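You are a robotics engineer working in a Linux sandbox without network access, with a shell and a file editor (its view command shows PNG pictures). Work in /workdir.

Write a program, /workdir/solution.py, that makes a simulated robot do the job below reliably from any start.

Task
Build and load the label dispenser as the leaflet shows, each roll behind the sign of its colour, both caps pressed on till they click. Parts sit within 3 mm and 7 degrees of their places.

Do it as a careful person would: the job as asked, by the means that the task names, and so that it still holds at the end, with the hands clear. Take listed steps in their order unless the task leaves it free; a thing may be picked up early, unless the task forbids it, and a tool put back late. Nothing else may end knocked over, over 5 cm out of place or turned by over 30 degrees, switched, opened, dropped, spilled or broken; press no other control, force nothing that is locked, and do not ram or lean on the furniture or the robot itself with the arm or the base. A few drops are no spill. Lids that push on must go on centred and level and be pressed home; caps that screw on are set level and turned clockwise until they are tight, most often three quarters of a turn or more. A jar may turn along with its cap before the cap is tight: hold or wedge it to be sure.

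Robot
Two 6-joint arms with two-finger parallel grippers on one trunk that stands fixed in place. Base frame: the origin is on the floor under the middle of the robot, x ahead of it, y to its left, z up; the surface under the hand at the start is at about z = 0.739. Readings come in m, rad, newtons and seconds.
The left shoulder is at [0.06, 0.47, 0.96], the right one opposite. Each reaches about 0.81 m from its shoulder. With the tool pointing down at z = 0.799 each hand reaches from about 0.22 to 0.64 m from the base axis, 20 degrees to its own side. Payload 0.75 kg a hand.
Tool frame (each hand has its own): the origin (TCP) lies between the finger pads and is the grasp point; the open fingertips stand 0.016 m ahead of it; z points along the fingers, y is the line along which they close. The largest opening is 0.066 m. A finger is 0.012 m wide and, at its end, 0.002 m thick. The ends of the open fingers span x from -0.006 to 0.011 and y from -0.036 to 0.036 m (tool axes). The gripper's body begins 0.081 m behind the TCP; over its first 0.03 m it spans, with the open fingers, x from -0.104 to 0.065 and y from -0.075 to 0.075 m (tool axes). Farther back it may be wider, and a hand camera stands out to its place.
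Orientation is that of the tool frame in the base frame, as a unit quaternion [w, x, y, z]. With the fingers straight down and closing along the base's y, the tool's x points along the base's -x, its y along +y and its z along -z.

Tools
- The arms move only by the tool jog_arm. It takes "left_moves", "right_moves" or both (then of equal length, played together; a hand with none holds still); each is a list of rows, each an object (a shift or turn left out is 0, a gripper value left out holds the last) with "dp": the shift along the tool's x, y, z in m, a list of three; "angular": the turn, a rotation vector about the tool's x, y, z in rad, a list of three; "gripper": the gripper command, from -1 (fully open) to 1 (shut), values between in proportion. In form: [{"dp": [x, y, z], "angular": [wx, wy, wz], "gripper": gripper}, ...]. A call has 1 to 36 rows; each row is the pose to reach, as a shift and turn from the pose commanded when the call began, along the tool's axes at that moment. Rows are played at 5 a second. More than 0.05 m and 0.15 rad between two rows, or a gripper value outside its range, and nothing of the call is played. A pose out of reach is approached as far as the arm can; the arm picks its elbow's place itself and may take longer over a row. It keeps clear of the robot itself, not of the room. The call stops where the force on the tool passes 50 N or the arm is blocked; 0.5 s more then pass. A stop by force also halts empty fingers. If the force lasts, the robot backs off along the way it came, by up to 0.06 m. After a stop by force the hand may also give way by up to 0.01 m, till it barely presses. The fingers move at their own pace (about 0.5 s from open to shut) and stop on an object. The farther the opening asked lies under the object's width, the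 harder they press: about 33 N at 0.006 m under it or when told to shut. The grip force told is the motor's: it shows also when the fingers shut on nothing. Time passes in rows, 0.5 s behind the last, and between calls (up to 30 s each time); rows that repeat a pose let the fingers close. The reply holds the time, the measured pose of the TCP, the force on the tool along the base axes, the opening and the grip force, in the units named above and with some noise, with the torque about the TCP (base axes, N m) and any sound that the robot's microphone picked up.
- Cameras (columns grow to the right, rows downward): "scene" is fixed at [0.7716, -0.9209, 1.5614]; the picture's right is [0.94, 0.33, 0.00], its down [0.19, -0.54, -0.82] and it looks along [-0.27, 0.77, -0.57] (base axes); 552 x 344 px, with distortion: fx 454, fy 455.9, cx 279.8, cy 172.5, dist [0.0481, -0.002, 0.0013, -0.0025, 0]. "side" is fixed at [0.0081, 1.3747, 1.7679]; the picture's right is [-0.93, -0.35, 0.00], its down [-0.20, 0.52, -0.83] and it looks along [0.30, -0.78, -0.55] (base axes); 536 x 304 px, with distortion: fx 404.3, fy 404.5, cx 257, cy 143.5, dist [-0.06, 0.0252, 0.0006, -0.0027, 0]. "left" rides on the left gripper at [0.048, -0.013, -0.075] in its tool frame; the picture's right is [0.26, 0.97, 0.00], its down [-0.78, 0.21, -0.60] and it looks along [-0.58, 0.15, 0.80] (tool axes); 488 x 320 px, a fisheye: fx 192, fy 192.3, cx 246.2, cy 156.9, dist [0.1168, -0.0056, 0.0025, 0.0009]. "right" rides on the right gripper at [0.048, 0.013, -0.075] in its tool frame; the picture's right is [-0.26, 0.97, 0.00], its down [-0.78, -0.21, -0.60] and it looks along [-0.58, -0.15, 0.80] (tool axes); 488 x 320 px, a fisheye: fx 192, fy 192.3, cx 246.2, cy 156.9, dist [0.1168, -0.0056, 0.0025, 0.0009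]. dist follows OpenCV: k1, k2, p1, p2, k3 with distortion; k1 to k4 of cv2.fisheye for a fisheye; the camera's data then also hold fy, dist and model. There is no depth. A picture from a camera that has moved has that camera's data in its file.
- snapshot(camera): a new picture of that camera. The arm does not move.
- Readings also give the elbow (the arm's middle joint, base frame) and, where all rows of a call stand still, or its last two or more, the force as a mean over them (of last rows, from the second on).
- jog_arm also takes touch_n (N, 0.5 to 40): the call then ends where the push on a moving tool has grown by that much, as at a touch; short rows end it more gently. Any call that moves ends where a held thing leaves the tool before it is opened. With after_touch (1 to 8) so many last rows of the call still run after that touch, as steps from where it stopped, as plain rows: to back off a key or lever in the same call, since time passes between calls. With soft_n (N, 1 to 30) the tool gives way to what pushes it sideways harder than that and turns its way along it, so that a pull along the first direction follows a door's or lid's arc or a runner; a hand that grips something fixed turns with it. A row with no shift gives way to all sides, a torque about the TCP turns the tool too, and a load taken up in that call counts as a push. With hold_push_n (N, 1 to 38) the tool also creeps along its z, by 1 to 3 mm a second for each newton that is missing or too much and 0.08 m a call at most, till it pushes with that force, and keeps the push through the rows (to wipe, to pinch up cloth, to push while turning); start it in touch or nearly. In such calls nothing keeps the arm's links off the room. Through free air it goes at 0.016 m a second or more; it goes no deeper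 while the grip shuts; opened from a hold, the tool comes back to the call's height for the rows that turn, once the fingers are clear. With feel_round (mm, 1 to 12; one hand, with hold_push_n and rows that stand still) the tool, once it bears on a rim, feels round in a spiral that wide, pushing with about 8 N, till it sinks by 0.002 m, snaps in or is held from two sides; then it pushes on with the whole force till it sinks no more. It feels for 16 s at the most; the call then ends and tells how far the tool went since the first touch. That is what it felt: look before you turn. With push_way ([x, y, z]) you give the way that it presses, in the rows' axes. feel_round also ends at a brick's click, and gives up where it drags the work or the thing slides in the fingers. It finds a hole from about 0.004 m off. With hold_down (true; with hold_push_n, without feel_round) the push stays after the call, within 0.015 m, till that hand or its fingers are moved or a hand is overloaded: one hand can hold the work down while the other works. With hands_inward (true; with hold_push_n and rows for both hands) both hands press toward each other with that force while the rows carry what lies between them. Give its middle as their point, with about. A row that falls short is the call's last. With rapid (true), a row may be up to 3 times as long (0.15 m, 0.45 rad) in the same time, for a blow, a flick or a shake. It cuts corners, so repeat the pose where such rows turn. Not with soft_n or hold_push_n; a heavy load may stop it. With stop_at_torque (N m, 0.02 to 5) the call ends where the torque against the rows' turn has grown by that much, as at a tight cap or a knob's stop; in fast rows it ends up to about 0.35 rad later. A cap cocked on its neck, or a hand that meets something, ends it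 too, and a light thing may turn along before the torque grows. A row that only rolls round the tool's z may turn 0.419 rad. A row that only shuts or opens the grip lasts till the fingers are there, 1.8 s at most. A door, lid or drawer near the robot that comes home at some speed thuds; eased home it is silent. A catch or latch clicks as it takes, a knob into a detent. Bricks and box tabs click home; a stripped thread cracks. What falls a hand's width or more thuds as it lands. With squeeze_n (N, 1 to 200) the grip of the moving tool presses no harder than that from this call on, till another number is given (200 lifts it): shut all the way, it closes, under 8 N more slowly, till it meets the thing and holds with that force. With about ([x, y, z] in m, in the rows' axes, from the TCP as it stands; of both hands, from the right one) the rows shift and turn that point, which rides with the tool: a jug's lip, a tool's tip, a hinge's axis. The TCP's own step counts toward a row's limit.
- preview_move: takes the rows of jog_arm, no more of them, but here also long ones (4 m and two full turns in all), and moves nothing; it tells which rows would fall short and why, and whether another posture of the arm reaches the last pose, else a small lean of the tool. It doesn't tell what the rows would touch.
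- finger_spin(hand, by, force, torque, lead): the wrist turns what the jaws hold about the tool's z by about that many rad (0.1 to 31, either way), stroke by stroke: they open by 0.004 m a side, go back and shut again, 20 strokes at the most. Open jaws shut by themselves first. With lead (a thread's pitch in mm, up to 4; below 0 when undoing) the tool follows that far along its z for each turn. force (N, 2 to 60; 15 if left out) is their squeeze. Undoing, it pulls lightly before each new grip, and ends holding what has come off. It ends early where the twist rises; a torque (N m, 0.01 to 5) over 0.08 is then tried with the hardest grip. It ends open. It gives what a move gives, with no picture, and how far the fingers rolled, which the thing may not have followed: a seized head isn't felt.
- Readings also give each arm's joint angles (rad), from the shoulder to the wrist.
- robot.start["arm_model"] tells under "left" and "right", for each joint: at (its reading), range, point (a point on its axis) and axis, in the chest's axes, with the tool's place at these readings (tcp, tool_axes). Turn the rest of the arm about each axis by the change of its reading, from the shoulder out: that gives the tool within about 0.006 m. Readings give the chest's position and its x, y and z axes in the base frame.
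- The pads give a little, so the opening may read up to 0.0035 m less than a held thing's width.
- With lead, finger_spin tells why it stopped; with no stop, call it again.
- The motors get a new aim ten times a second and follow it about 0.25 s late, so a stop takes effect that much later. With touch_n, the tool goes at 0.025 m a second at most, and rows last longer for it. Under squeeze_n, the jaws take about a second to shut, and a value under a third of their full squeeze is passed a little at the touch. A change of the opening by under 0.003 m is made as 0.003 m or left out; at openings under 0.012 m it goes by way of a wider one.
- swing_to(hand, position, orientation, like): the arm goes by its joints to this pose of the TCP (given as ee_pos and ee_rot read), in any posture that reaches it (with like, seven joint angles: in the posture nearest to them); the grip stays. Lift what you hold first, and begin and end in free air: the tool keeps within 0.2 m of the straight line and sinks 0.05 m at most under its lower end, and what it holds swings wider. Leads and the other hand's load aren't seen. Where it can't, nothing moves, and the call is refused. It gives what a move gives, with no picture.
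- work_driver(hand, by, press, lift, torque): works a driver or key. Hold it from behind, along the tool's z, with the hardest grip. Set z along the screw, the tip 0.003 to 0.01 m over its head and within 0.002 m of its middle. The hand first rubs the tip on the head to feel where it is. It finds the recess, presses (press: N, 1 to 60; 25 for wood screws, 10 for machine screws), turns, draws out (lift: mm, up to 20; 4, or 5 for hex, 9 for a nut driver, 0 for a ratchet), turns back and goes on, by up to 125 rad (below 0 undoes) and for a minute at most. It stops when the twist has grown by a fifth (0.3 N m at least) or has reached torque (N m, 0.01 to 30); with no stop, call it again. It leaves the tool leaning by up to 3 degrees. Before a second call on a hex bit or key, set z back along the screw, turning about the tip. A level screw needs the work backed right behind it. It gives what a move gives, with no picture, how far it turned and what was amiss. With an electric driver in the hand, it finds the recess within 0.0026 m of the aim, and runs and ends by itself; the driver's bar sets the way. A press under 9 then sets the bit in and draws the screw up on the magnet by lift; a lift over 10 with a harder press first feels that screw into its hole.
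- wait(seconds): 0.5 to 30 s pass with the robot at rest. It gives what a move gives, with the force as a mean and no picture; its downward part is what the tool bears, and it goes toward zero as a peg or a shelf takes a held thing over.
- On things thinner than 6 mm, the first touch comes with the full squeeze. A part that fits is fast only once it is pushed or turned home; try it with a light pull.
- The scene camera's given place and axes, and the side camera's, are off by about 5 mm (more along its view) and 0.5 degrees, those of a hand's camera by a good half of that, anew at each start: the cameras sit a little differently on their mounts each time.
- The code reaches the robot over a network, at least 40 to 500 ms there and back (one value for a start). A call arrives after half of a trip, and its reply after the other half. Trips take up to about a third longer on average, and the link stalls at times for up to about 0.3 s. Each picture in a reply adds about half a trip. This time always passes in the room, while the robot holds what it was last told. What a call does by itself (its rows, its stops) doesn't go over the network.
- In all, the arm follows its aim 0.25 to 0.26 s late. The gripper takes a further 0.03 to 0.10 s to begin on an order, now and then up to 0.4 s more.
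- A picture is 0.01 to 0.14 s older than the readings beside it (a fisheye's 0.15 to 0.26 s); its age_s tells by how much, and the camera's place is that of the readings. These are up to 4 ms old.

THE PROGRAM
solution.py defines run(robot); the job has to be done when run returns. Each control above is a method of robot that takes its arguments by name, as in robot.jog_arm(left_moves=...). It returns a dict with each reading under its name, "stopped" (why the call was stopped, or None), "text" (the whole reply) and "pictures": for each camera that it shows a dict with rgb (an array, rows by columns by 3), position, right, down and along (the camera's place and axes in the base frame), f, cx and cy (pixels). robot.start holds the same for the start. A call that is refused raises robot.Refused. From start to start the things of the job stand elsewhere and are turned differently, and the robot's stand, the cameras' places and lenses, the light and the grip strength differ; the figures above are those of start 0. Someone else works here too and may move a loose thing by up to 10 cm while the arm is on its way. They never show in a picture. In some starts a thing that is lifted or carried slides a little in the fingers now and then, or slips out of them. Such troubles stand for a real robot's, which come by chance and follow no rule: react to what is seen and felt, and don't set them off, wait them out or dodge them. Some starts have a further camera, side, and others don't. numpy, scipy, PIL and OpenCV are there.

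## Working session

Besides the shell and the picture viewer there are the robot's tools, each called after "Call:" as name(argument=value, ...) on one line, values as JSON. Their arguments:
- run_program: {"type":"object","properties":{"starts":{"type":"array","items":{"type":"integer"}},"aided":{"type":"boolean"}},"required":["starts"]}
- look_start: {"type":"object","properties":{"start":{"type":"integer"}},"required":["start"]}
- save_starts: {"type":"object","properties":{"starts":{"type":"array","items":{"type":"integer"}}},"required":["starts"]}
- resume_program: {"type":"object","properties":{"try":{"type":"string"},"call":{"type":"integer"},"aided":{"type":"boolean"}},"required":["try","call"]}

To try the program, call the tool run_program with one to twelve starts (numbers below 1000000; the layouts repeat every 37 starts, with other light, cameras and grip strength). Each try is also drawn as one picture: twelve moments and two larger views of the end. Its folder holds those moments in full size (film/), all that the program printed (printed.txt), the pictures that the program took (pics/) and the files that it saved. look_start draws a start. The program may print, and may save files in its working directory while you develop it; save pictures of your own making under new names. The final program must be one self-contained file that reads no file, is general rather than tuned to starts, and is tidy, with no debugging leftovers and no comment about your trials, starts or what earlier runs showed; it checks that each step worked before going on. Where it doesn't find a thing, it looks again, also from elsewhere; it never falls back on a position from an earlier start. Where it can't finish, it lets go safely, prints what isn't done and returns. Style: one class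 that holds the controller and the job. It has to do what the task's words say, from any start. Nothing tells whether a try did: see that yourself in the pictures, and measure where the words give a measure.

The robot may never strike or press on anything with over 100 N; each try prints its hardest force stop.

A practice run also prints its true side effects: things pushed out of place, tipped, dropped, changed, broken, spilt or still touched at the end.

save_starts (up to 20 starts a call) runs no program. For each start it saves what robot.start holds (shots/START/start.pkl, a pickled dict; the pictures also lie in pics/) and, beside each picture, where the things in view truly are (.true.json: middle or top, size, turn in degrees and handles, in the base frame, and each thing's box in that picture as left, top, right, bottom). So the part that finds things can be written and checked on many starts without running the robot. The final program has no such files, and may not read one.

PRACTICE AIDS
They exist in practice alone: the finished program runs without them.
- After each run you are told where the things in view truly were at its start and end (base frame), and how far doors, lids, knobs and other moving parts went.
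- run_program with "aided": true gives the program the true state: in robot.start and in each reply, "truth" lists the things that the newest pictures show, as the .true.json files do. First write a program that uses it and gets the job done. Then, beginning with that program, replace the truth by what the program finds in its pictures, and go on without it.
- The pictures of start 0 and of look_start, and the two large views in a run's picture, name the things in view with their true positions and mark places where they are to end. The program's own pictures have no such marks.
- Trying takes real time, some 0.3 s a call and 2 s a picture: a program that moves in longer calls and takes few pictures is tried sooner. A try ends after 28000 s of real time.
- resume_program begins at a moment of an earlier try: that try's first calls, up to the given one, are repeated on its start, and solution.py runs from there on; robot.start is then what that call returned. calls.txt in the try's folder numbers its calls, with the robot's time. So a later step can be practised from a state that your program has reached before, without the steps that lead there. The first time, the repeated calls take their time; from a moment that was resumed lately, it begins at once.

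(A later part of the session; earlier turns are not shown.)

Call:
run_program(starts=[3,4,7,9,10,11,12,15,18,20,29,32], aided=true)

```text
start 3: the program ran to its end; ended at 765 s after 416 calls; force stops 0; side effects: ld cap1 is still touched; picture: runs/017_start3/film.png
truly, at the start (base frame, m): divider plate middle [0.493, 0.258, 0.783], turned -94.0 degrees; divider plate middle [0.49, 0.214, 0.783], turned -94.0 degrees; divider plate middle [0.486, 0.169, 0.783], turned -94.0 degrees; divider plate middle [0.483, 0.124, 0.783], turned -94.0 degrees; roller middle [0.315, 0.204, 0.772], turned -94.0 degrees; roller middle [0.371, 0.2, 0.772], turned -94.0 degrees; sticker roll middle [0.46, -0.333, 0.791], turned -94.0 degrees; lane sign middle [0.35, -0.401, 0.773], turned -94.0 degrees; sticker roll middle [0.454, -0.418, 0.791], turned -94.0 degrees; lane sign middle [0.361, -0.251, 0.773], turned -94.0 degrees; sticker roll middle [0.466, -0.248, 0.791], turned -94.0 degrees; lane sign middle [0.356, -0.326, 0.773], turned -94.0 degrees; guide bar middle [0.29, -0.055, 0.77], turned -94.0 degrees; push cap middle [0.28, -0.255, 0.765], turned -94.0 degrees; push cap middle [0.275, -0.325, 0.765], turned -94.0 degrees; dispenser base middle [0.434, -0.066, 0.78], turned -94.0 degrees
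truly, at the end (base frame, m): divider plate middle [0.465, 0.023, 0.789], turned -94.0 degrees; divider plate middle [0.46, -0.037, 0.789], turned -94.0 degrees; divider plate middle [0.456, -0.096, 0.789], turned 86.0 degrees; divider plate middle [0.451, -0.156, 0.789], turned 86.0 degrees; roller middle [0.484, -0.067, 0.807], turned -94.0 degrees; roller middle [0.432, -0.066, 0.807], turned -94.0 degrees; sticker roll middle [0.46, -0.333, 0.791], turned -94.0 degrees; lane sign middle [0.35, -0.4, 0.773], turned -94.0 degrees; sticker roll middle [0.454, -0.418, 0.791], turned -94.0 degrees; lane sign middle [0.361, -0.25, 0.773], turned -94.0 degrees; sticker roll middle [0.466, -0.248, 0.791], turned -94.0 degrees; lane sign middle [0.356, -0.325, 0.773], turned -94.0 degrees; guide bar middle [0.37, -0.06, 0.79], turned -94.0 degrees; push cap middle [0.267, -0.201, 0.765], turned -94.0 degrees; push cap middle [0.361, -0.176, 0.808], turned -6.0 degrees; dispenser base middle [0.434, -0.065, 0.78], turned -94.0 degrees
wall 895 cpu 70 ['left cap', 'right cap', 'yellow roll', 'red roll', 'green roll', 'red sign', 'yellow sign', 'green sign']

start 4: the program ran to its end; ended at 1292 s after 567 calls; force stops 0; side effects: none; picture: runs/017_start4/film.png
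truly, at the start (base frame, m): divider plate middle [0.596, 0.218, 0.772], turned -93.0 degrees; divider plate middle [0.593, 0.173, 0.772], turned -93.0 degrees; divider plate middle [0.591, 0.128, 0.772], turned -93.0 degrees; divider plate middle [0.588, 0.083, 0.772], turned -93.0 degrees; roller middle [0.419, 0.161, 0.761], turned -93.0 degrees; roller middle [0.475, 0.158, 0.761], turned -93.0 degrees; sticker roll middle [0.571, -0.374, 0.779], turned -93.0 degrees; lane sign middle [0.461, -0.443, 0.762], turned -93.0 degrees; sticker roll middle [0.566, -0.459, 0.779], turned -93.0 degrees; lane sign middle [0.47, -0.293, 0.762], turned -93.0 degrees; sticker roll middle [0.576, -0.289, 0.779], turned -93.0 degrees; lane sign middle [0.466, -0.368, 0.762], turned -93.0 degrees; guide bar middle [0.397, -0.098, 0.759], turned -93.0 degrees; push cap middle [0.39, -0.298, 0.754], turned -93.0 degrees; push cap middle [0.378, -0.357, 0.754], turned 11.0 degrees; dispenser kit board middle [0.502, -0.104, 0.747], turned -93.0 degrees
truly, at the end (base frame, m): divider plate middle [0.571, -0.018, 0.778], turned 87.0 degrees; divider plate middle [0.568, -0.078, 0.778], turned 87.0 degrees; divider plate middle [0.564, -0.138, 0.778], turned 87.0 degrees; divider plate middle [0.561, -0.198, 0.778], turned 87.0 degrees; roller middle [0.593, -0.109, 0.796], turned -93.0 degrees; roller middle [0.539, -0.106, 0.796], turned -93.0 degrees; sticker roll middle [0.57, -0.047, 0.826], turned -93.0 degrees; lane sign middle [0.481, -0.044, 0.793], turned -94.0 degrees; sticker roll middle [0.566, -0.108, 0.826], turned -93.0 degrees; lane sign middle [0.478, -0.104, 0.793], turned -94.0 degrees; sticker roll middle [0.562, -0.167, 0.826], turned -93.0 degrees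; lane sign middle [0.473, -0.164, 0.793], turned -94.0 degrees; guide bar middle [0.477, -0.104, 0.779], turned -94.0 degrees; push cap middle [0.484, -0.005, 0.794], turned 26.0 degrees; push cap middle [0.378, -0.357, 0.754], turned 11.0 degrees; dispenser base middle [0.542, -0.107, 0.769], turned -93.0 degrees
wall 1370 cpu 143 ['right cap']

start 7: the program ran to its end; ended at 1130 s after 552 calls; force stops 0; side effects: ld cap1 is still touched; picture: runs/017_start7/film.png
truly, at the start (base frame, m): divider plate middle [0.518, 0.362, 0.784], turned -87.0 degrees; divider plate middle [0.521, 0.317, 0.784], turned -87.0 degrees; divider plate middle [0.523, 0.272, 0.784], turned -87.0 degrees; divider plate middle [0.525, 0.227, 0.784], turned -87.0 degrees; roller middle [0.349, 0.286, 0.772], turned -87.0 degrees; roller middle [0.405, 0.289, 0.772], turned -87.0 degrees; sticker roll middle [0.558, -0.229, 0.791], turned -87.0 degrees; lane sign middle [0.457, -0.309, 0.774], turned -87.0 degrees; sticker roll middle [0.562, -0.314, 0.791], turned -87.0 degrees; lane sign middle [0.449, -0.159, 0.774], turned -87.0 degrees; sticker roll middle [0.554, -0.144, 0.791], turned -87.0 degrees; lane sign middle [0.453, -0.234, 0.774], turned -87.0 degrees; guide bar middle [0.355, 0.026, 0.77], turned -87.0 degrees; push cap middle [0.37, -0.173, 0.765], turned -87.0 degrees; push cap middle [0.374, -0.243, 0.765], turned -87.0 degrees; dispenser base middle [0.5, 0.033, 0.781], turned -87.0 degrees
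truly, at the end (base frame, m): divider plate middle [0.519, 0.125, 0.79], turned -87.0 degrees; divider plate middle [0.522, 0.065, 0.79], turned -87.0 degrees; divider plate middle [0.525, 0.004, 0.79], turned -87.0 degrees; divider plate middle [0.528, -0.056, 0.79], turned 93.0 degrees; roller middle [0.55, 0.035, 0.807], turned -87.0 degrees; roller middle [0.497, 0.032, 0.807], turned -87.0 degrees; sticker roll middle [0.558, -0.229, 0.791], turned -87.0 degrees; lane sign middle [0.457, -0.309, 0.774], turned -87.0 degrees; sticker roll middle [0.562, -0.314, 0.791], turned -87.0 degrees; lane sign middle [0.449, -0.159, 0.774], turned -87.0 degrees; sticker roll middle [0.554, -0.144, 0.791], turned -87.0 degrees; lane sign middle [0.453, -0.234, 0.774], turned -87.0 degrees; guide bar middle [0.436, 0.03, 0.79], turned -87.0 degrees; push cap middle [0.431, 0.128, 0.805], turned -127.0 degrees; push cap middle [0.433, -0.072, 0.827], turned 123.0 degrees; dispenser base middle [0.5, 0.033, 0.781], turned -87.0 degrees
wall 1389 cpu 68 ['right cap', 'yellow roll', 'red roll', 'green roll', 'red sign', 'yellow sign', 'green sign']

start 9: the program ran to its end; ended at 967 s after 484 calls; force stops 0; side effects: ld roll green is still touched; picture: runs/017_start9/film.png
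truly, at the start (base frame, m): divider plate middle [0.513, 0.353, 0.785], turned -91.0 degrees; divider plate middle [0.512, 0.308, 0.785], turned -91.0 degrees; divider plate middle [0.511, 0.263, 0.785], turned -91.0 degrees; divider plate middle [0.511, 0.218, 0.785], turned -91.0 degrees; roller middle [0.339, 0.288, 0.774], turned -91.0 degrees; roller middle [0.395, 0.287, 0.774], turned -91.0 degrees; sticker roll middle [0.514, -0.24, 0.793], turned -91.0 degrees; lane sign middle [0.408, -0.313, 0.775], turned -91.0 degrees; sticker roll middle [0.514, -0.344, 0.793], turned -91.0 degrees; lane sign middle [0.411, -0.163, 0.775], turned -91.0 degrees; sticker roll middle [0.516, -0.155, 0.793], turned -91.0 degrees; lane sign middle [0.409, -0.238, 0.775], turned -91.0 degrees; guide bar middle [0.328, 0.028, 0.772], turned -91.0 degrees; push cap middle [0.33, -0.172, 0.767], turned -91.0 degrees; push cap middle [0.329, -0.242, 0.767], turned -91.0 degrees; dispenser base middle [0.473, 0.026, 0.782], turned -91.0 degrees
truly, at the end (base frame, m): divider plate middle [0.498, 0.116, 0.791], turned -91.0 degrees; divider plate middle [0.498, 0.055, 0.791], turned -91.0 degrees; divider plate middle [0.497, -0.004, 0.791], turned -91.0 degrees; divider plate middle [0.496, -0.064, 0.791], turned 89.0 degrees; roller middle [0.524, 0.027, 0.809], turned -91.0 degrees; roller middle [0.471, 0.027, 0.809], turned -91.0 degrees; sticker roll middle [0.498, 0.085, 0.84], turned -91.0 degrees; lane sign middle [0.408, -0.313, 0.775], turned -91.0 degrees; sticker roll middle [0.514, -0.344, 0.793], turned -91.0 degrees; lane sign middle [0.411, -0.163, 0.775], turned -91.0 degrees; sticker roll middle [0.495, -0.033, 0.892], turned -93.0 degrees; lane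 sign middle [0.409, -0.238, 0.775], turned -91.0 degrees; guide bar middle [0.409, 0.027, 0.792], turned -91.0 degrees; push cap middle [0.33, -0.172, 0.767], turned -91.0 degrees; push cap middle [0.329, -0.242, 0.767], turned -91.0 degrees; dispenser base middle [0.473, 0.026, 0.782], turned -91.0 degrees
wall 1003 cpu 74 ['left cap', 'right cap', 'yellow roll', 'green roll', 'red sign', 'yellow sign', 'green sign']

start 10: the program ran to its end; ended at 1498 s after 694 calls; force stops 0; side effects: none; picture: runs/017_start10/film.png
truly, at the start (base frame, m): divider plate middle [0.547, 0.328, 0.787], turned -97.0 degrees; divider plate middle [0.542, 0.284, 0.787], turned -97.0 degrees; divider plate middle [0.537, 0.239, 0.787], turned -97.0 degrees; divider plate middle [0.532, 0.194, 0.787], turned -97.0 degrees; roller middle [0.368, 0.281, 0.775], turned -97.0 degrees; roller middle [0.423, 0.275, 0.775], turned -97.0 degrees; sticker roll middle [0.489, -0.261, 0.794], turned -97.0 degrees; lane sign middle [0.376, -0.324, 0.777], turned -97.0 degrees; sticker roll middle [0.479, -0.346, 0.794], turned -97.0 degrees; lane sign middle [0.393, -0.175, 0.777], turned -97.0 degrees; sticker roll middle [0.499, -0.177, 0.794], turned -97.0 degrees; lane sign middle [0.385, -0.249, 0.777], turned -97.0 degrees; guide bar middle [0.331, 0.024, 0.773], turned -97.0 degrees; push cap middle [0.313, -0.176, 0.768], turned -97.0 degrees; push cap middle [0.305, -0.245, 0.768], turned -97.0 degrees; dispenser kit board middle [0.435, 0.012, 0.761], turned -97.0 degrees
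truly, at the end (base frame, m): divider plate middle [0.509, 0.094, 0.793], turned -97.0 degrees; divider plate middle [0.503, 0.034, 0.793], turned -97.0 degrees; divider plate middle [0.496, -0.026, 0.793], turned -97.0 degrees; divider plate middle [0.489, -0.085, 0.793], turned 83.0 degrees; roller middle [0.526, 0.003, 0.81], turned -97.0 degrees; roller middle [0.473, 0.009, 0.81], turned -97.0 degrees; sticker roll middle [0.506, 0.063, 0.841], turned -97.0 degrees; lane sign middle [0.418, 0.074, 0.808], turned -97.0 degrees; sticker roll middle [0.499, 0.003, 0.841], turned -97.0 degrees; lane sign middle [0.411, 0.014, 0.808], turned -97.0 degrees; sticker roll middle [0.492, -0.057, 0.841], turned -97.0 degrees; lane sign middle [0.403, -0.046, 0.808], turned -97.0 degrees; guide bar middle [0.411, 0.014, 0.793], turned -97.0 degrees; push cap middle [0.345, -0.263, 0.768], turned -96.0 degrees; push cap middle [0.4, -0.083, 0.808], turned 115.0 degrees; dispenser base middle [0.475, 0.007, 0.784], turned -97.0 degrees
wall 1638 cpu 110 ['left cap']

start 11: the program ran to its end; ended at 487 s after 218 calls; force stops 0; side effects: none; picture: runs/017_start11/film.png
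truly, at the start (base frame, m): divider plate middle [0.52, 0.289, 0.775], turned -91.0 degrees; divider plate middle [0.52, 0.244, 0.775], turned -91.0 degrees; divider plate middle [0.519, 0.199, 0.775], turned -91.0 degrees; divider plate middle [0.518, 0.154, 0.775], turned -91.0 degrees; roller middle [0.346, 0.224, 0.763], turned -91.0 degrees; roller middle [0.402, 0.223, 0.763], turned -91.0 degrees; sticker roll middle [0.522, -0.304, 0.782], turned -91.0 degrees; lane sign middle [0.415, -0.377, 0.765], turned -91.0 degrees; sticker roll middle [0.52, -0.389, 0.782], turned -91.0 degrees; lane sign middle [0.418, -0.227, 0.765], turned -91.0 degrees; sticker roll middle [0.523, -0.219, 0.782], turned -91.0 degrees; lane sign middle [0.417, -0.302, 0.765], turned -91.0 degrees; guide bar middle [0.335, -0.036, 0.761], turned -91.0 degrees; push cap middle [0.338, -0.236, 0.756], turned -91.0 degrees; push cap middle [0.336, -0.306, 0.756], turned -91.0 degrees; dispenser kit board middle [0.44, -0.038, 0.749], turned -91.0 degrees
truly, at the end (base frame, m): divider plate middle [0.506, 0.051, 0.781], turned -91.0 degrees; divider plate middle [0.505, -0.009, 0.781], turned -91.0 degrees; divider plate middle [0.504, -0.069, 0.781], turned 89.0 degrees; divider plate middle [0.503, -0.129, 0.781], turned 89.0 degrees; roller middle [0.531, -0.037, 0.798], turned -91.0 degrees; roller middle [0.403, 0.222, 0.763], turned -91.0 degrees; sticker roll middle [0.522, -0.304, 0.782], turned -91.0 degrees; lane sign middle [0.415, -0.377, 0.765], turned -91.0 degrees; sticker roll middle [0.52, -0.389, 0.782], turned -91.0 degrees; lane sign middle [0.418, -0.227, 0.765], turned -91.0 degrees; sticker roll middle [0.523, -0.219, 0.782], turned -91.0 degrees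; lane sign middle [0.417, -0.302, 0.765], turned -91.0 degrees; guide bar middle [0.335, -0.036, 0.761], turned -91.0 degrees; push cap middle [0.338, -0.236, 0.756], turned -91.0 degrees; push cap middle [0.337, -0.306, 0.756], turned -91.0 degrees; dispenser kit board middle [0.44, -0.038, 0.749], turned -91.0 degrees
wall 509 cpu 48 ['near roller', 'guide bar', 'left cap', 'right cap', 'yellow roll', 'red roll', 'green roll', 'red sign', 'yellow sign', 'green sign']

start 12: the program ran to its end; ended at 765 s after 374 calls; force stops 0; side effects: ld cap0 is still touched; picture: runs/017_start12/film.png
truly, at the start (base frame, m): divider plate middle [0.495, 0.435, 0.775], turned -83.0 degrees; divider plate middle [0.501, 0.39, 0.775], turned -83.0 degrees; divider plate middle [0.506, 0.345, 0.775], turned -83.0 degrees; divider plate middle [0.511, 0.301, 0.775], turned -83.0 degrees; roller middle [0.332, 0.347, 0.763], turned -83.0 degrees; roller middle [0.387, 0.354, 0.763], turned -83.0 degrees; sticker roll middle [0.576, -0.152, 0.782], turned -83.0 degrees; lane sign middle [0.48, -0.239, 0.765], turned -83.0 degrees; sticker roll middle [0.586, -0.237, 0.782], turned -83.0 degrees; lane sign middle [0.462, -0.09, 0.765], turned -83.0 degrees; sticker roll middle [0.565, -0.068, 0.782], turned -83.0 degrees; lane sign middle [0.471, -0.165, 0.765], turned -83.0 degrees; guide bar middle [0.355, 0.088, 0.761], turned -83.0 degrees; push cap middle [0.384, -0.11, 0.756], turned -83.0 degrees; push cap middle [0.373, -0.179, 0.756], turned 43.0 degrees; dispenser kit board middle [0.46, 0.101, 0.749], turned -83.0 degrees
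truly, at the end (base frame, m): divider plate middle [0.512, 0.197, 0.781], turned -83.0 degrees; divider plate middle [0.519, 0.138, 0.781], turned -83.0 degrees; divider plate middle [0.527, 0.078, 0.781], turned -83.0 degrees; divider plate middle [0.534, 0.019, 0.781], turned -83.0 degrees; roller middle [0.548, 0.112, 0.798], turned -83.0 degrees; roller middle [0.498, 0.105, 0.798], turned -83.0 degrees; sticker roll middle [0.576, -0.152, 0.782], turned -83.0 degrees; lane sign middle [0.48, -0.239, 0.765], turned -83.0 degrees; sticker roll middle [0.586, -0.237, 0.782], turned -83.0 degrees; lane sign middle [0.462, -0.09, 0.765], turned -83.0 degrees; sticker roll middle [0.565, -0.068, 0.782], turned -83.0 degrees; lane sign middle [0.471, -0.165, 0.765], turned -83.0 degrees; guide bar middle [0.436, 0.098, 0.781], turned -83.0 degrees; push cap middle [0.419, 0.199, 0.865], turned 85.0 degrees; push cap middle [0.373, -0.179, 0.756], turned 43.0 degrees; dispenser kit board middle [0.46, 0.101, 0.749], turned -83.0 degrees
wall 796 cpu 42 ['left cap', 'right cap', 'yellow roll', 'red roll', 'green roll', 'red sign', 'yellow sign', 'green sign']

start 15: the program ran to its end; ended at 946 s after 390 calls; force stops 0; side effects: ld roll red is still touched; picture: runs/017_start15/film.png
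truly, at the start (base frame, m): divider plate middle [0.491, 0.306, 0.77], turned -87.0 degrees; divider plate middle [0.493, 0.261, 0.77], turned -87.0 degrees; divider plate middle [0.495, 0.216, 0.77], turned -87.0 degrees; divider plate middle [0.497, 0.171, 0.77], turned -87.0 degrees; roller middle [0.321, 0.23, 0.758], turned -87.0 degrees; roller middle [0.377, 0.233, 0.758], turned -87.0 degrees; sticker roll middle [0.53, -0.285, 0.777], turned -87.0 degrees; lane sign middle [0.428, -0.365, 0.76], turned -87.0 degrees; sticker roll middle [0.534, -0.37, 0.777], turned -87.0 degrees; lane sign middle [0.421, -0.215, 0.76], turned -87.0 degrees; sticker roll middle [0.525, -0.2, 0.777], turned -87.0 degrees; lane sign middle [0.425, -0.29, 0.76], turned -87.0 degrees; guide bar middle [0.327, -0.03, 0.757], turned -87.0 degrees; push cap middle [0.342, -0.229, 0.752], turned -87.0 degrees; push cap middle [0.345, -0.299, 0.752], turned -87.0 degrees; dispenser base middle [0.472, -0.023, 0.767], turned -87.0 degrees
truly, at the end (base frame, m): divider plate middle [0.491, 0.069, 0.776], turned -87.0 degrees; divider plate middle [0.494, 0.009, 0.776], turned -87.0 degrees; divider plate middle [0.497, -0.051, 0.776], turned 93.0 degrees; divider plate middle [0.501, -0.111, 0.776], turned 93.0 degrees; roller middle [0.522, -0.019, 0.793], turned -87.0 degrees; roller middle [0.469, -0.021, 0.793], turned -87.0 degrees; sticker roll middle [0.285, -0.003, 0.924], turned 165.0 degrees; lane sign middle [0.428, -0.365, 0.76], turned -87.0 degrees; sticker roll middle [0.496, -0.021, 0.824], turned -87.0 degrees; lane sign middle [0.421, -0.215, 0.76], turned -87.0 degrees; sticker roll middle [0.525, -0.2, 0.777], turned -87.0 degrees; lane sign middle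 [0.425, -0.29, 0.76], turned -87.0 degrees; guide bar middle [0.408, -0.025, 0.777], turned -87.0 degrees; push cap middle [0.339, -0.152, 0.752], turned -86.0 degrees; push cap middle [0.413, -0.124, 0.792], turned -57.0 degrees; dispenser kit board middle [0.432, -0.025, 0.745], turned -87.0 degrees
wall 983 cpu 83 ['left cap', 'red roll', 'green roll', 'red sign', 'yellow sign', 'green sign']

start 18: the program ran to its end; ended at 1310 s after 631 calls; force stops 0; side effects: none; picture: runs/017_start18/film.png
truly, at the start (base frame, m): divider plate middle [0.608, 0.239, 0.772], turned -94.0 degrees; divider plate middle [0.605, 0.194, 0.772], turned -94.0 degrees; divider plate middle [0.602, 0.149, 0.772], turned -94.0 degrees; divider plate middle [0.599, 0.104, 0.772], turned -94.0 degrees; roller middle [0.431, 0.184, 0.76], turned -94.0 degrees; roller middle [0.487, 0.18, 0.76], turned -94.0 degrees; sticker roll middle [0.577, -0.353, 0.779], turned -94.0 degrees; lane sign middle [0.467, -0.42, 0.762], turned -94.0 degrees; sticker roll middle [0.572, -0.437, 0.779], turned -94.0 degrees; lane sign middle [0.478, -0.271, 0.762], turned -94.0 degrees; sticker roll middle [0.583, -0.268, 0.779], turned -94.0 degrees; lane sign middle [0.473, -0.345, 0.762], turned -94.0 degrees; guide bar middle [0.406, -0.075, 0.758], turned -94.0 degrees; push cap middle [0.397, -0.275, 0.753], turned -94.0 degrees; push cap middle [0.392, -0.345, 0.753], turned -94.0 degrees; dispenser base middle [0.551, -0.085, 0.769], turned -94.0 degrees
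truly, at the end (base frame, m): divider plate middle [0.581, 0.003, 0.778], turned -94.0 degrees; divider plate middle [0.577, -0.057, 0.778], turned 86.0 degrees; divider plate middle [0.573, -0.116, 0.778], turned 86.0 degrees; divider plate middle [0.569, -0.176, 0.778], turned 86.0 degrees; roller middle [0.602, -0.088, 0.795], turned -94.0 degrees; roller middle [0.549, -0.083, 0.795], turned -94.0 degrees; sticker roll middle [0.579, -0.027, 0.826], turned -94.0 degrees; lane sign middle [0.49, -0.021, 0.793], turned -94.0 degrees; sticker roll middle [0.575, -0.087, 0.826], turned -94.0 degrees; lane sign middle [0.486, -0.081, 0.793], turned -94.0 degrees; sticker roll middle [0.571, -0.146, 0.826], turned -94.0 degrees; lane sign middle [0.482, -0.141, 0.793], turned -94.0 degrees; guide bar middle [0.486, -0.081, 0.778], turned -94.0 degrees; push cap middle [0.494, 0.017, 0.793], turned 27.0 degrees; push cap middle [0.48, -0.179, 0.793], turned -153.0 degrees; dispenser base middle [0.551, -0.085, 0.769], turned -94.0 degrees
wall 1399 cpu 124 []

start 20: the program ran to its end; ended at 1054 s after 471 calls; force stops 2, the hardest at 50 N; side effects: ld cap1 is still touched; picture: runs/017_start20/film.png
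truly, at the start (base frame, m): divider plate middle [0.496, 0.318, 0.788], turned -85.0 degrees; divider plate middle [0.5, 0.273, 0.788], turned -85.0 degrees; divider plate middle [0.503, 0.228, 0.788], turned -85.0 degrees; divider plate middle [0.507, 0.183, 0.788], turned -85.0 degrees; roller middle [0.329, 0.237, 0.777], turned -85.0 degrees; roller middle [0.385, 0.241, 0.777], turned -85.0 degrees; sticker roll middle [0.553, -0.272, 0.795], turned -85.0 degrees; lane sign middle [0.455, -0.355, 0.778], turned -85.0 degrees; sticker roll middle [0.56, -0.357, 0.795], turned -85.0 degrees; lane sign middle [0.443, -0.206, 0.778], turned -85.0 degrees; sticker roll middle [0.547, -0.187, 0.795], turned -85.0 degrees; lane sign middle [0.449, -0.28, 0.778], turned -85.0 degrees; guide bar middle [0.343, -0.023, 0.775], turned -85.0 degrees; push cap middle [0.364, -0.222, 0.77], turned -85.0 degrees; push cap middle [0.369, -0.292, 0.77], turned -85.0 degrees; dispenser base middle [0.487, -0.011, 0.785], turned -85.0 degrees
truly, at the end (base frame, m): divider plate middle [0.503, 0.08, 0.794], turned -85.0 degrees; divider plate middle [0.508, 0.02, 0.794], turned -85.0 degrees; divider plate middle [0.513, -0.039, 0.794], turned 95.0 degrees; divider plate middle [0.518, -0.099, 0.794], turned 95.0 degrees; roller middle [0.536, -0.007, 0.812], turned -85.0 degrees; roller middle [0.484, -0.012, 0.812], turned -85.0 degrees; sticker roll middle [0.553, -0.272, 0.796], turned -85.0 degrees; lane sign middle [0.455, -0.355, 0.778], turned -85.0 degrees; sticker roll middle [0.56, -0.357, 0.795], turned -85.0 degrees; lane sign middle [0.443, -0.206, 0.778], turned -85.0 degrees; sticker roll middle [0.547, -0.187, 0.796], turned -85.0 degrees; lane sign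 middle [0.449, -0.28, 0.778], turned -85.0 degrees; guide bar middle [0.424, -0.016, 0.795], turned -85.0 degrees; push cap middle [0.415, 0.081, 0.81], turned -144.0 degrees; push cap middle [0.437, -0.14, 0.815], turned -42.0 degrees; dispenser base middle [0.487, -0.011, 0.785], turned -85.0 degrees
wall 1096 cpu 89 ['right cap', 'yellow roll', 'red roll', 'green roll', 'red sign', 'yellow sign', 'green sign']

start 29: the program ran to its end; ended at 1455 s after 635 calls; force stops 0; side effects: none; picture: runs/017_start29/film.png
truly, at the start (base frame, m): divider plate middle [0.583, 0.362, 0.789], turned -86.0 degrees; divider plate middle [0.587, 0.317, 0.789], turned -86.0 degrees; divider plate middle [0.59, 0.273, 0.789], turned -86.0 degrees; divider plate middle [0.594, 0.228, 0.789], turned -86.0 degrees; roller middle [0.416, 0.282, 0.778], turned -86.0 degrees; roller middle [0.472, 0.286, 0.778], turned -86.0 degrees; sticker roll middle [0.64, -0.228, 0.796], turned -86.0 degrees; lane sign middle [0.541, -0.311, 0.779], turned -86.0 degrees; sticker roll middle [0.646, -0.312, 0.796], turned -86.0 degrees; lane sign middle [0.529, -0.161, 0.779], turned -86.0 degrees; sticker roll middle [0.633, -0.143, 0.796], turned -86.0 degrees; lane sign middle [0.535, -0.236, 0.779], turned -86.0 degrees; guide bar middle [0.429, 0.022, 0.776], turned -86.0 degrees; push cap middle [0.45, -0.177, 0.771], turned -86.0 degrees; push cap middle [0.455, -0.247, 0.771], turned -86.0 degrees
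truly, at the end (base frame, m): divider plate middle [0.591, 0.125, 0.795], turned -85.0 degrees; divider plate middle [0.596, 0.065, 0.795], turned -86.0 degrees; divider plate middle [0.6, 0.005, 0.795], turned 94.0 degrees; divider plate middle [0.605, -0.055, 0.795], turned 94.0 degrees; roller middle [0.625, 0.036, 0.813], turned -86.0 degrees; roller middle [0.571, 0.032, 0.813], turned -86.0 degrees; sticker roll middle [0.593, 0.095, 0.843], turned -86.0 degrees; lane sign middle [0.506, 0.089, 0.81], turned -86.0 degrees; sticker roll middle [0.598, 0.034, 0.843], turned -86.0 degrees; lane sign middle [0.511, 0.028, 0.81], turned -86.0 degrees; sticker roll middle [0.603, -0.026, 0.843], turned -86.0 degrees; lane sign middle [0.515, -0.03, 0.81], turned -86.0 degrees; guide bar middle [0.511, 0.029, 0.796], turned -86.0 degrees; push cap middle [0.502, 0.126, 0.811], turned 19.0 degrees; push cap middle [0.518, -0.069, 0.811], turned -160.0 degrees; dispenser base middle [0.574, 0.033, 0.786], turned -86.0 degrees
wall 1568 cpu 120 []

start 32: the program ran to its end; ended at 284 s after 156 calls; force stops 0; side effects: ld cheek3 is still touched; picture: runs/017_start32/film.png
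truly, at the start (base frame, m): divider plate middle [0.636, 0.295, 0.771], turned -92.0 degrees; divider plate middle [0.634, 0.25, 0.771], turned -92.0 degrees; divider plate middle [0.633, 0.205, 0.771], turned -92.0 degrees; divider plate middle [0.632, 0.16, 0.771], turned -92.0 degrees; roller middle [0.461, 0.233, 0.759], turned -92.0 degrees; roller middle [0.517, 0.231, 0.759], turned -92.0 degrees; sticker roll middle [0.629, -0.297, 0.778], turned -92.0 degrees; lane sign middle [0.522, -0.369, 0.761], turned -92.0 degrees; sticker roll middle [0.627, -0.382, 0.778], turned -92.0 degrees; lane sign middle [0.526, -0.219, 0.761], turned -92.0 degrees; sticker roll middle [0.631, -0.212, 0.778], turned -92.0 degrees; lane sign middle [0.524, -0.294, 0.761], turned -92.0 degrees; guide bar middle [0.446, -0.027, 0.757], turned -92.0 degrees; push cap middle [0.446, -0.227, 0.752], turned -92.0 degrees; push cap middle [0.444, -0.297, 0.752], turned -92.0 degrees; dispenser kit board middle [0.551, -0.03, 0.745], turned -92.0 degrees
truly, at the end (base frame, m): divider plate middle [0.636, 0.295, 0.771], turned -92.0 degrees; divider plate middle [0.634, 0.25, 0.771], turned -92.0 degrees; divider plate middle [0.633, 0.205, 0.771], turned -92.0 degrees; divider plate middle [0.638, -0.122, 0.79], turned 88.0 degrees; roller middle [0.461, 0.233, 0.759], turned -92.0 degrees; roller middle [0.517, 0.231, 0.759], turned -92.0 degrees; sticker roll middle [0.629, -0.297, 0.778], turned -92.0 degrees; lane sign middle [0.522, -0.369, 0.761], turned -92.0 degrees; sticker roll middle [0.627, -0.382, 0.778], turned -92.0 degrees; lane sign middle [0.526, -0.219, 0.761], turned -92.0 degrees; sticker roll middle [0.631, -0.212, 0.778], turned -92.0 degrees;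 lane sign middle [0.524, -0.294, 0.761], turned -92.0 degrees; guide bar middle [0.447, -0.027, 0.757], turned -92.0 degrees; push cap middle [0.446, -0.227, 0.752], turned -92.0 degrees; push cap middle [0.444, -0.297, 0.752], turned -92.0 degrees; dispenser base middle [0.592, -0.031, 0.768], turned -92.0 degrees
wall 391 cpu 20 ['divider 1', 'divider 2', 'divider 3', 'divider 4', 'far roller', 'near roller', 'guide bar', 'left cap', 'right cap', 'yellow roll', 'red roll', 'green roll', 'red sign', 'yellow sign', 'green sign']
```

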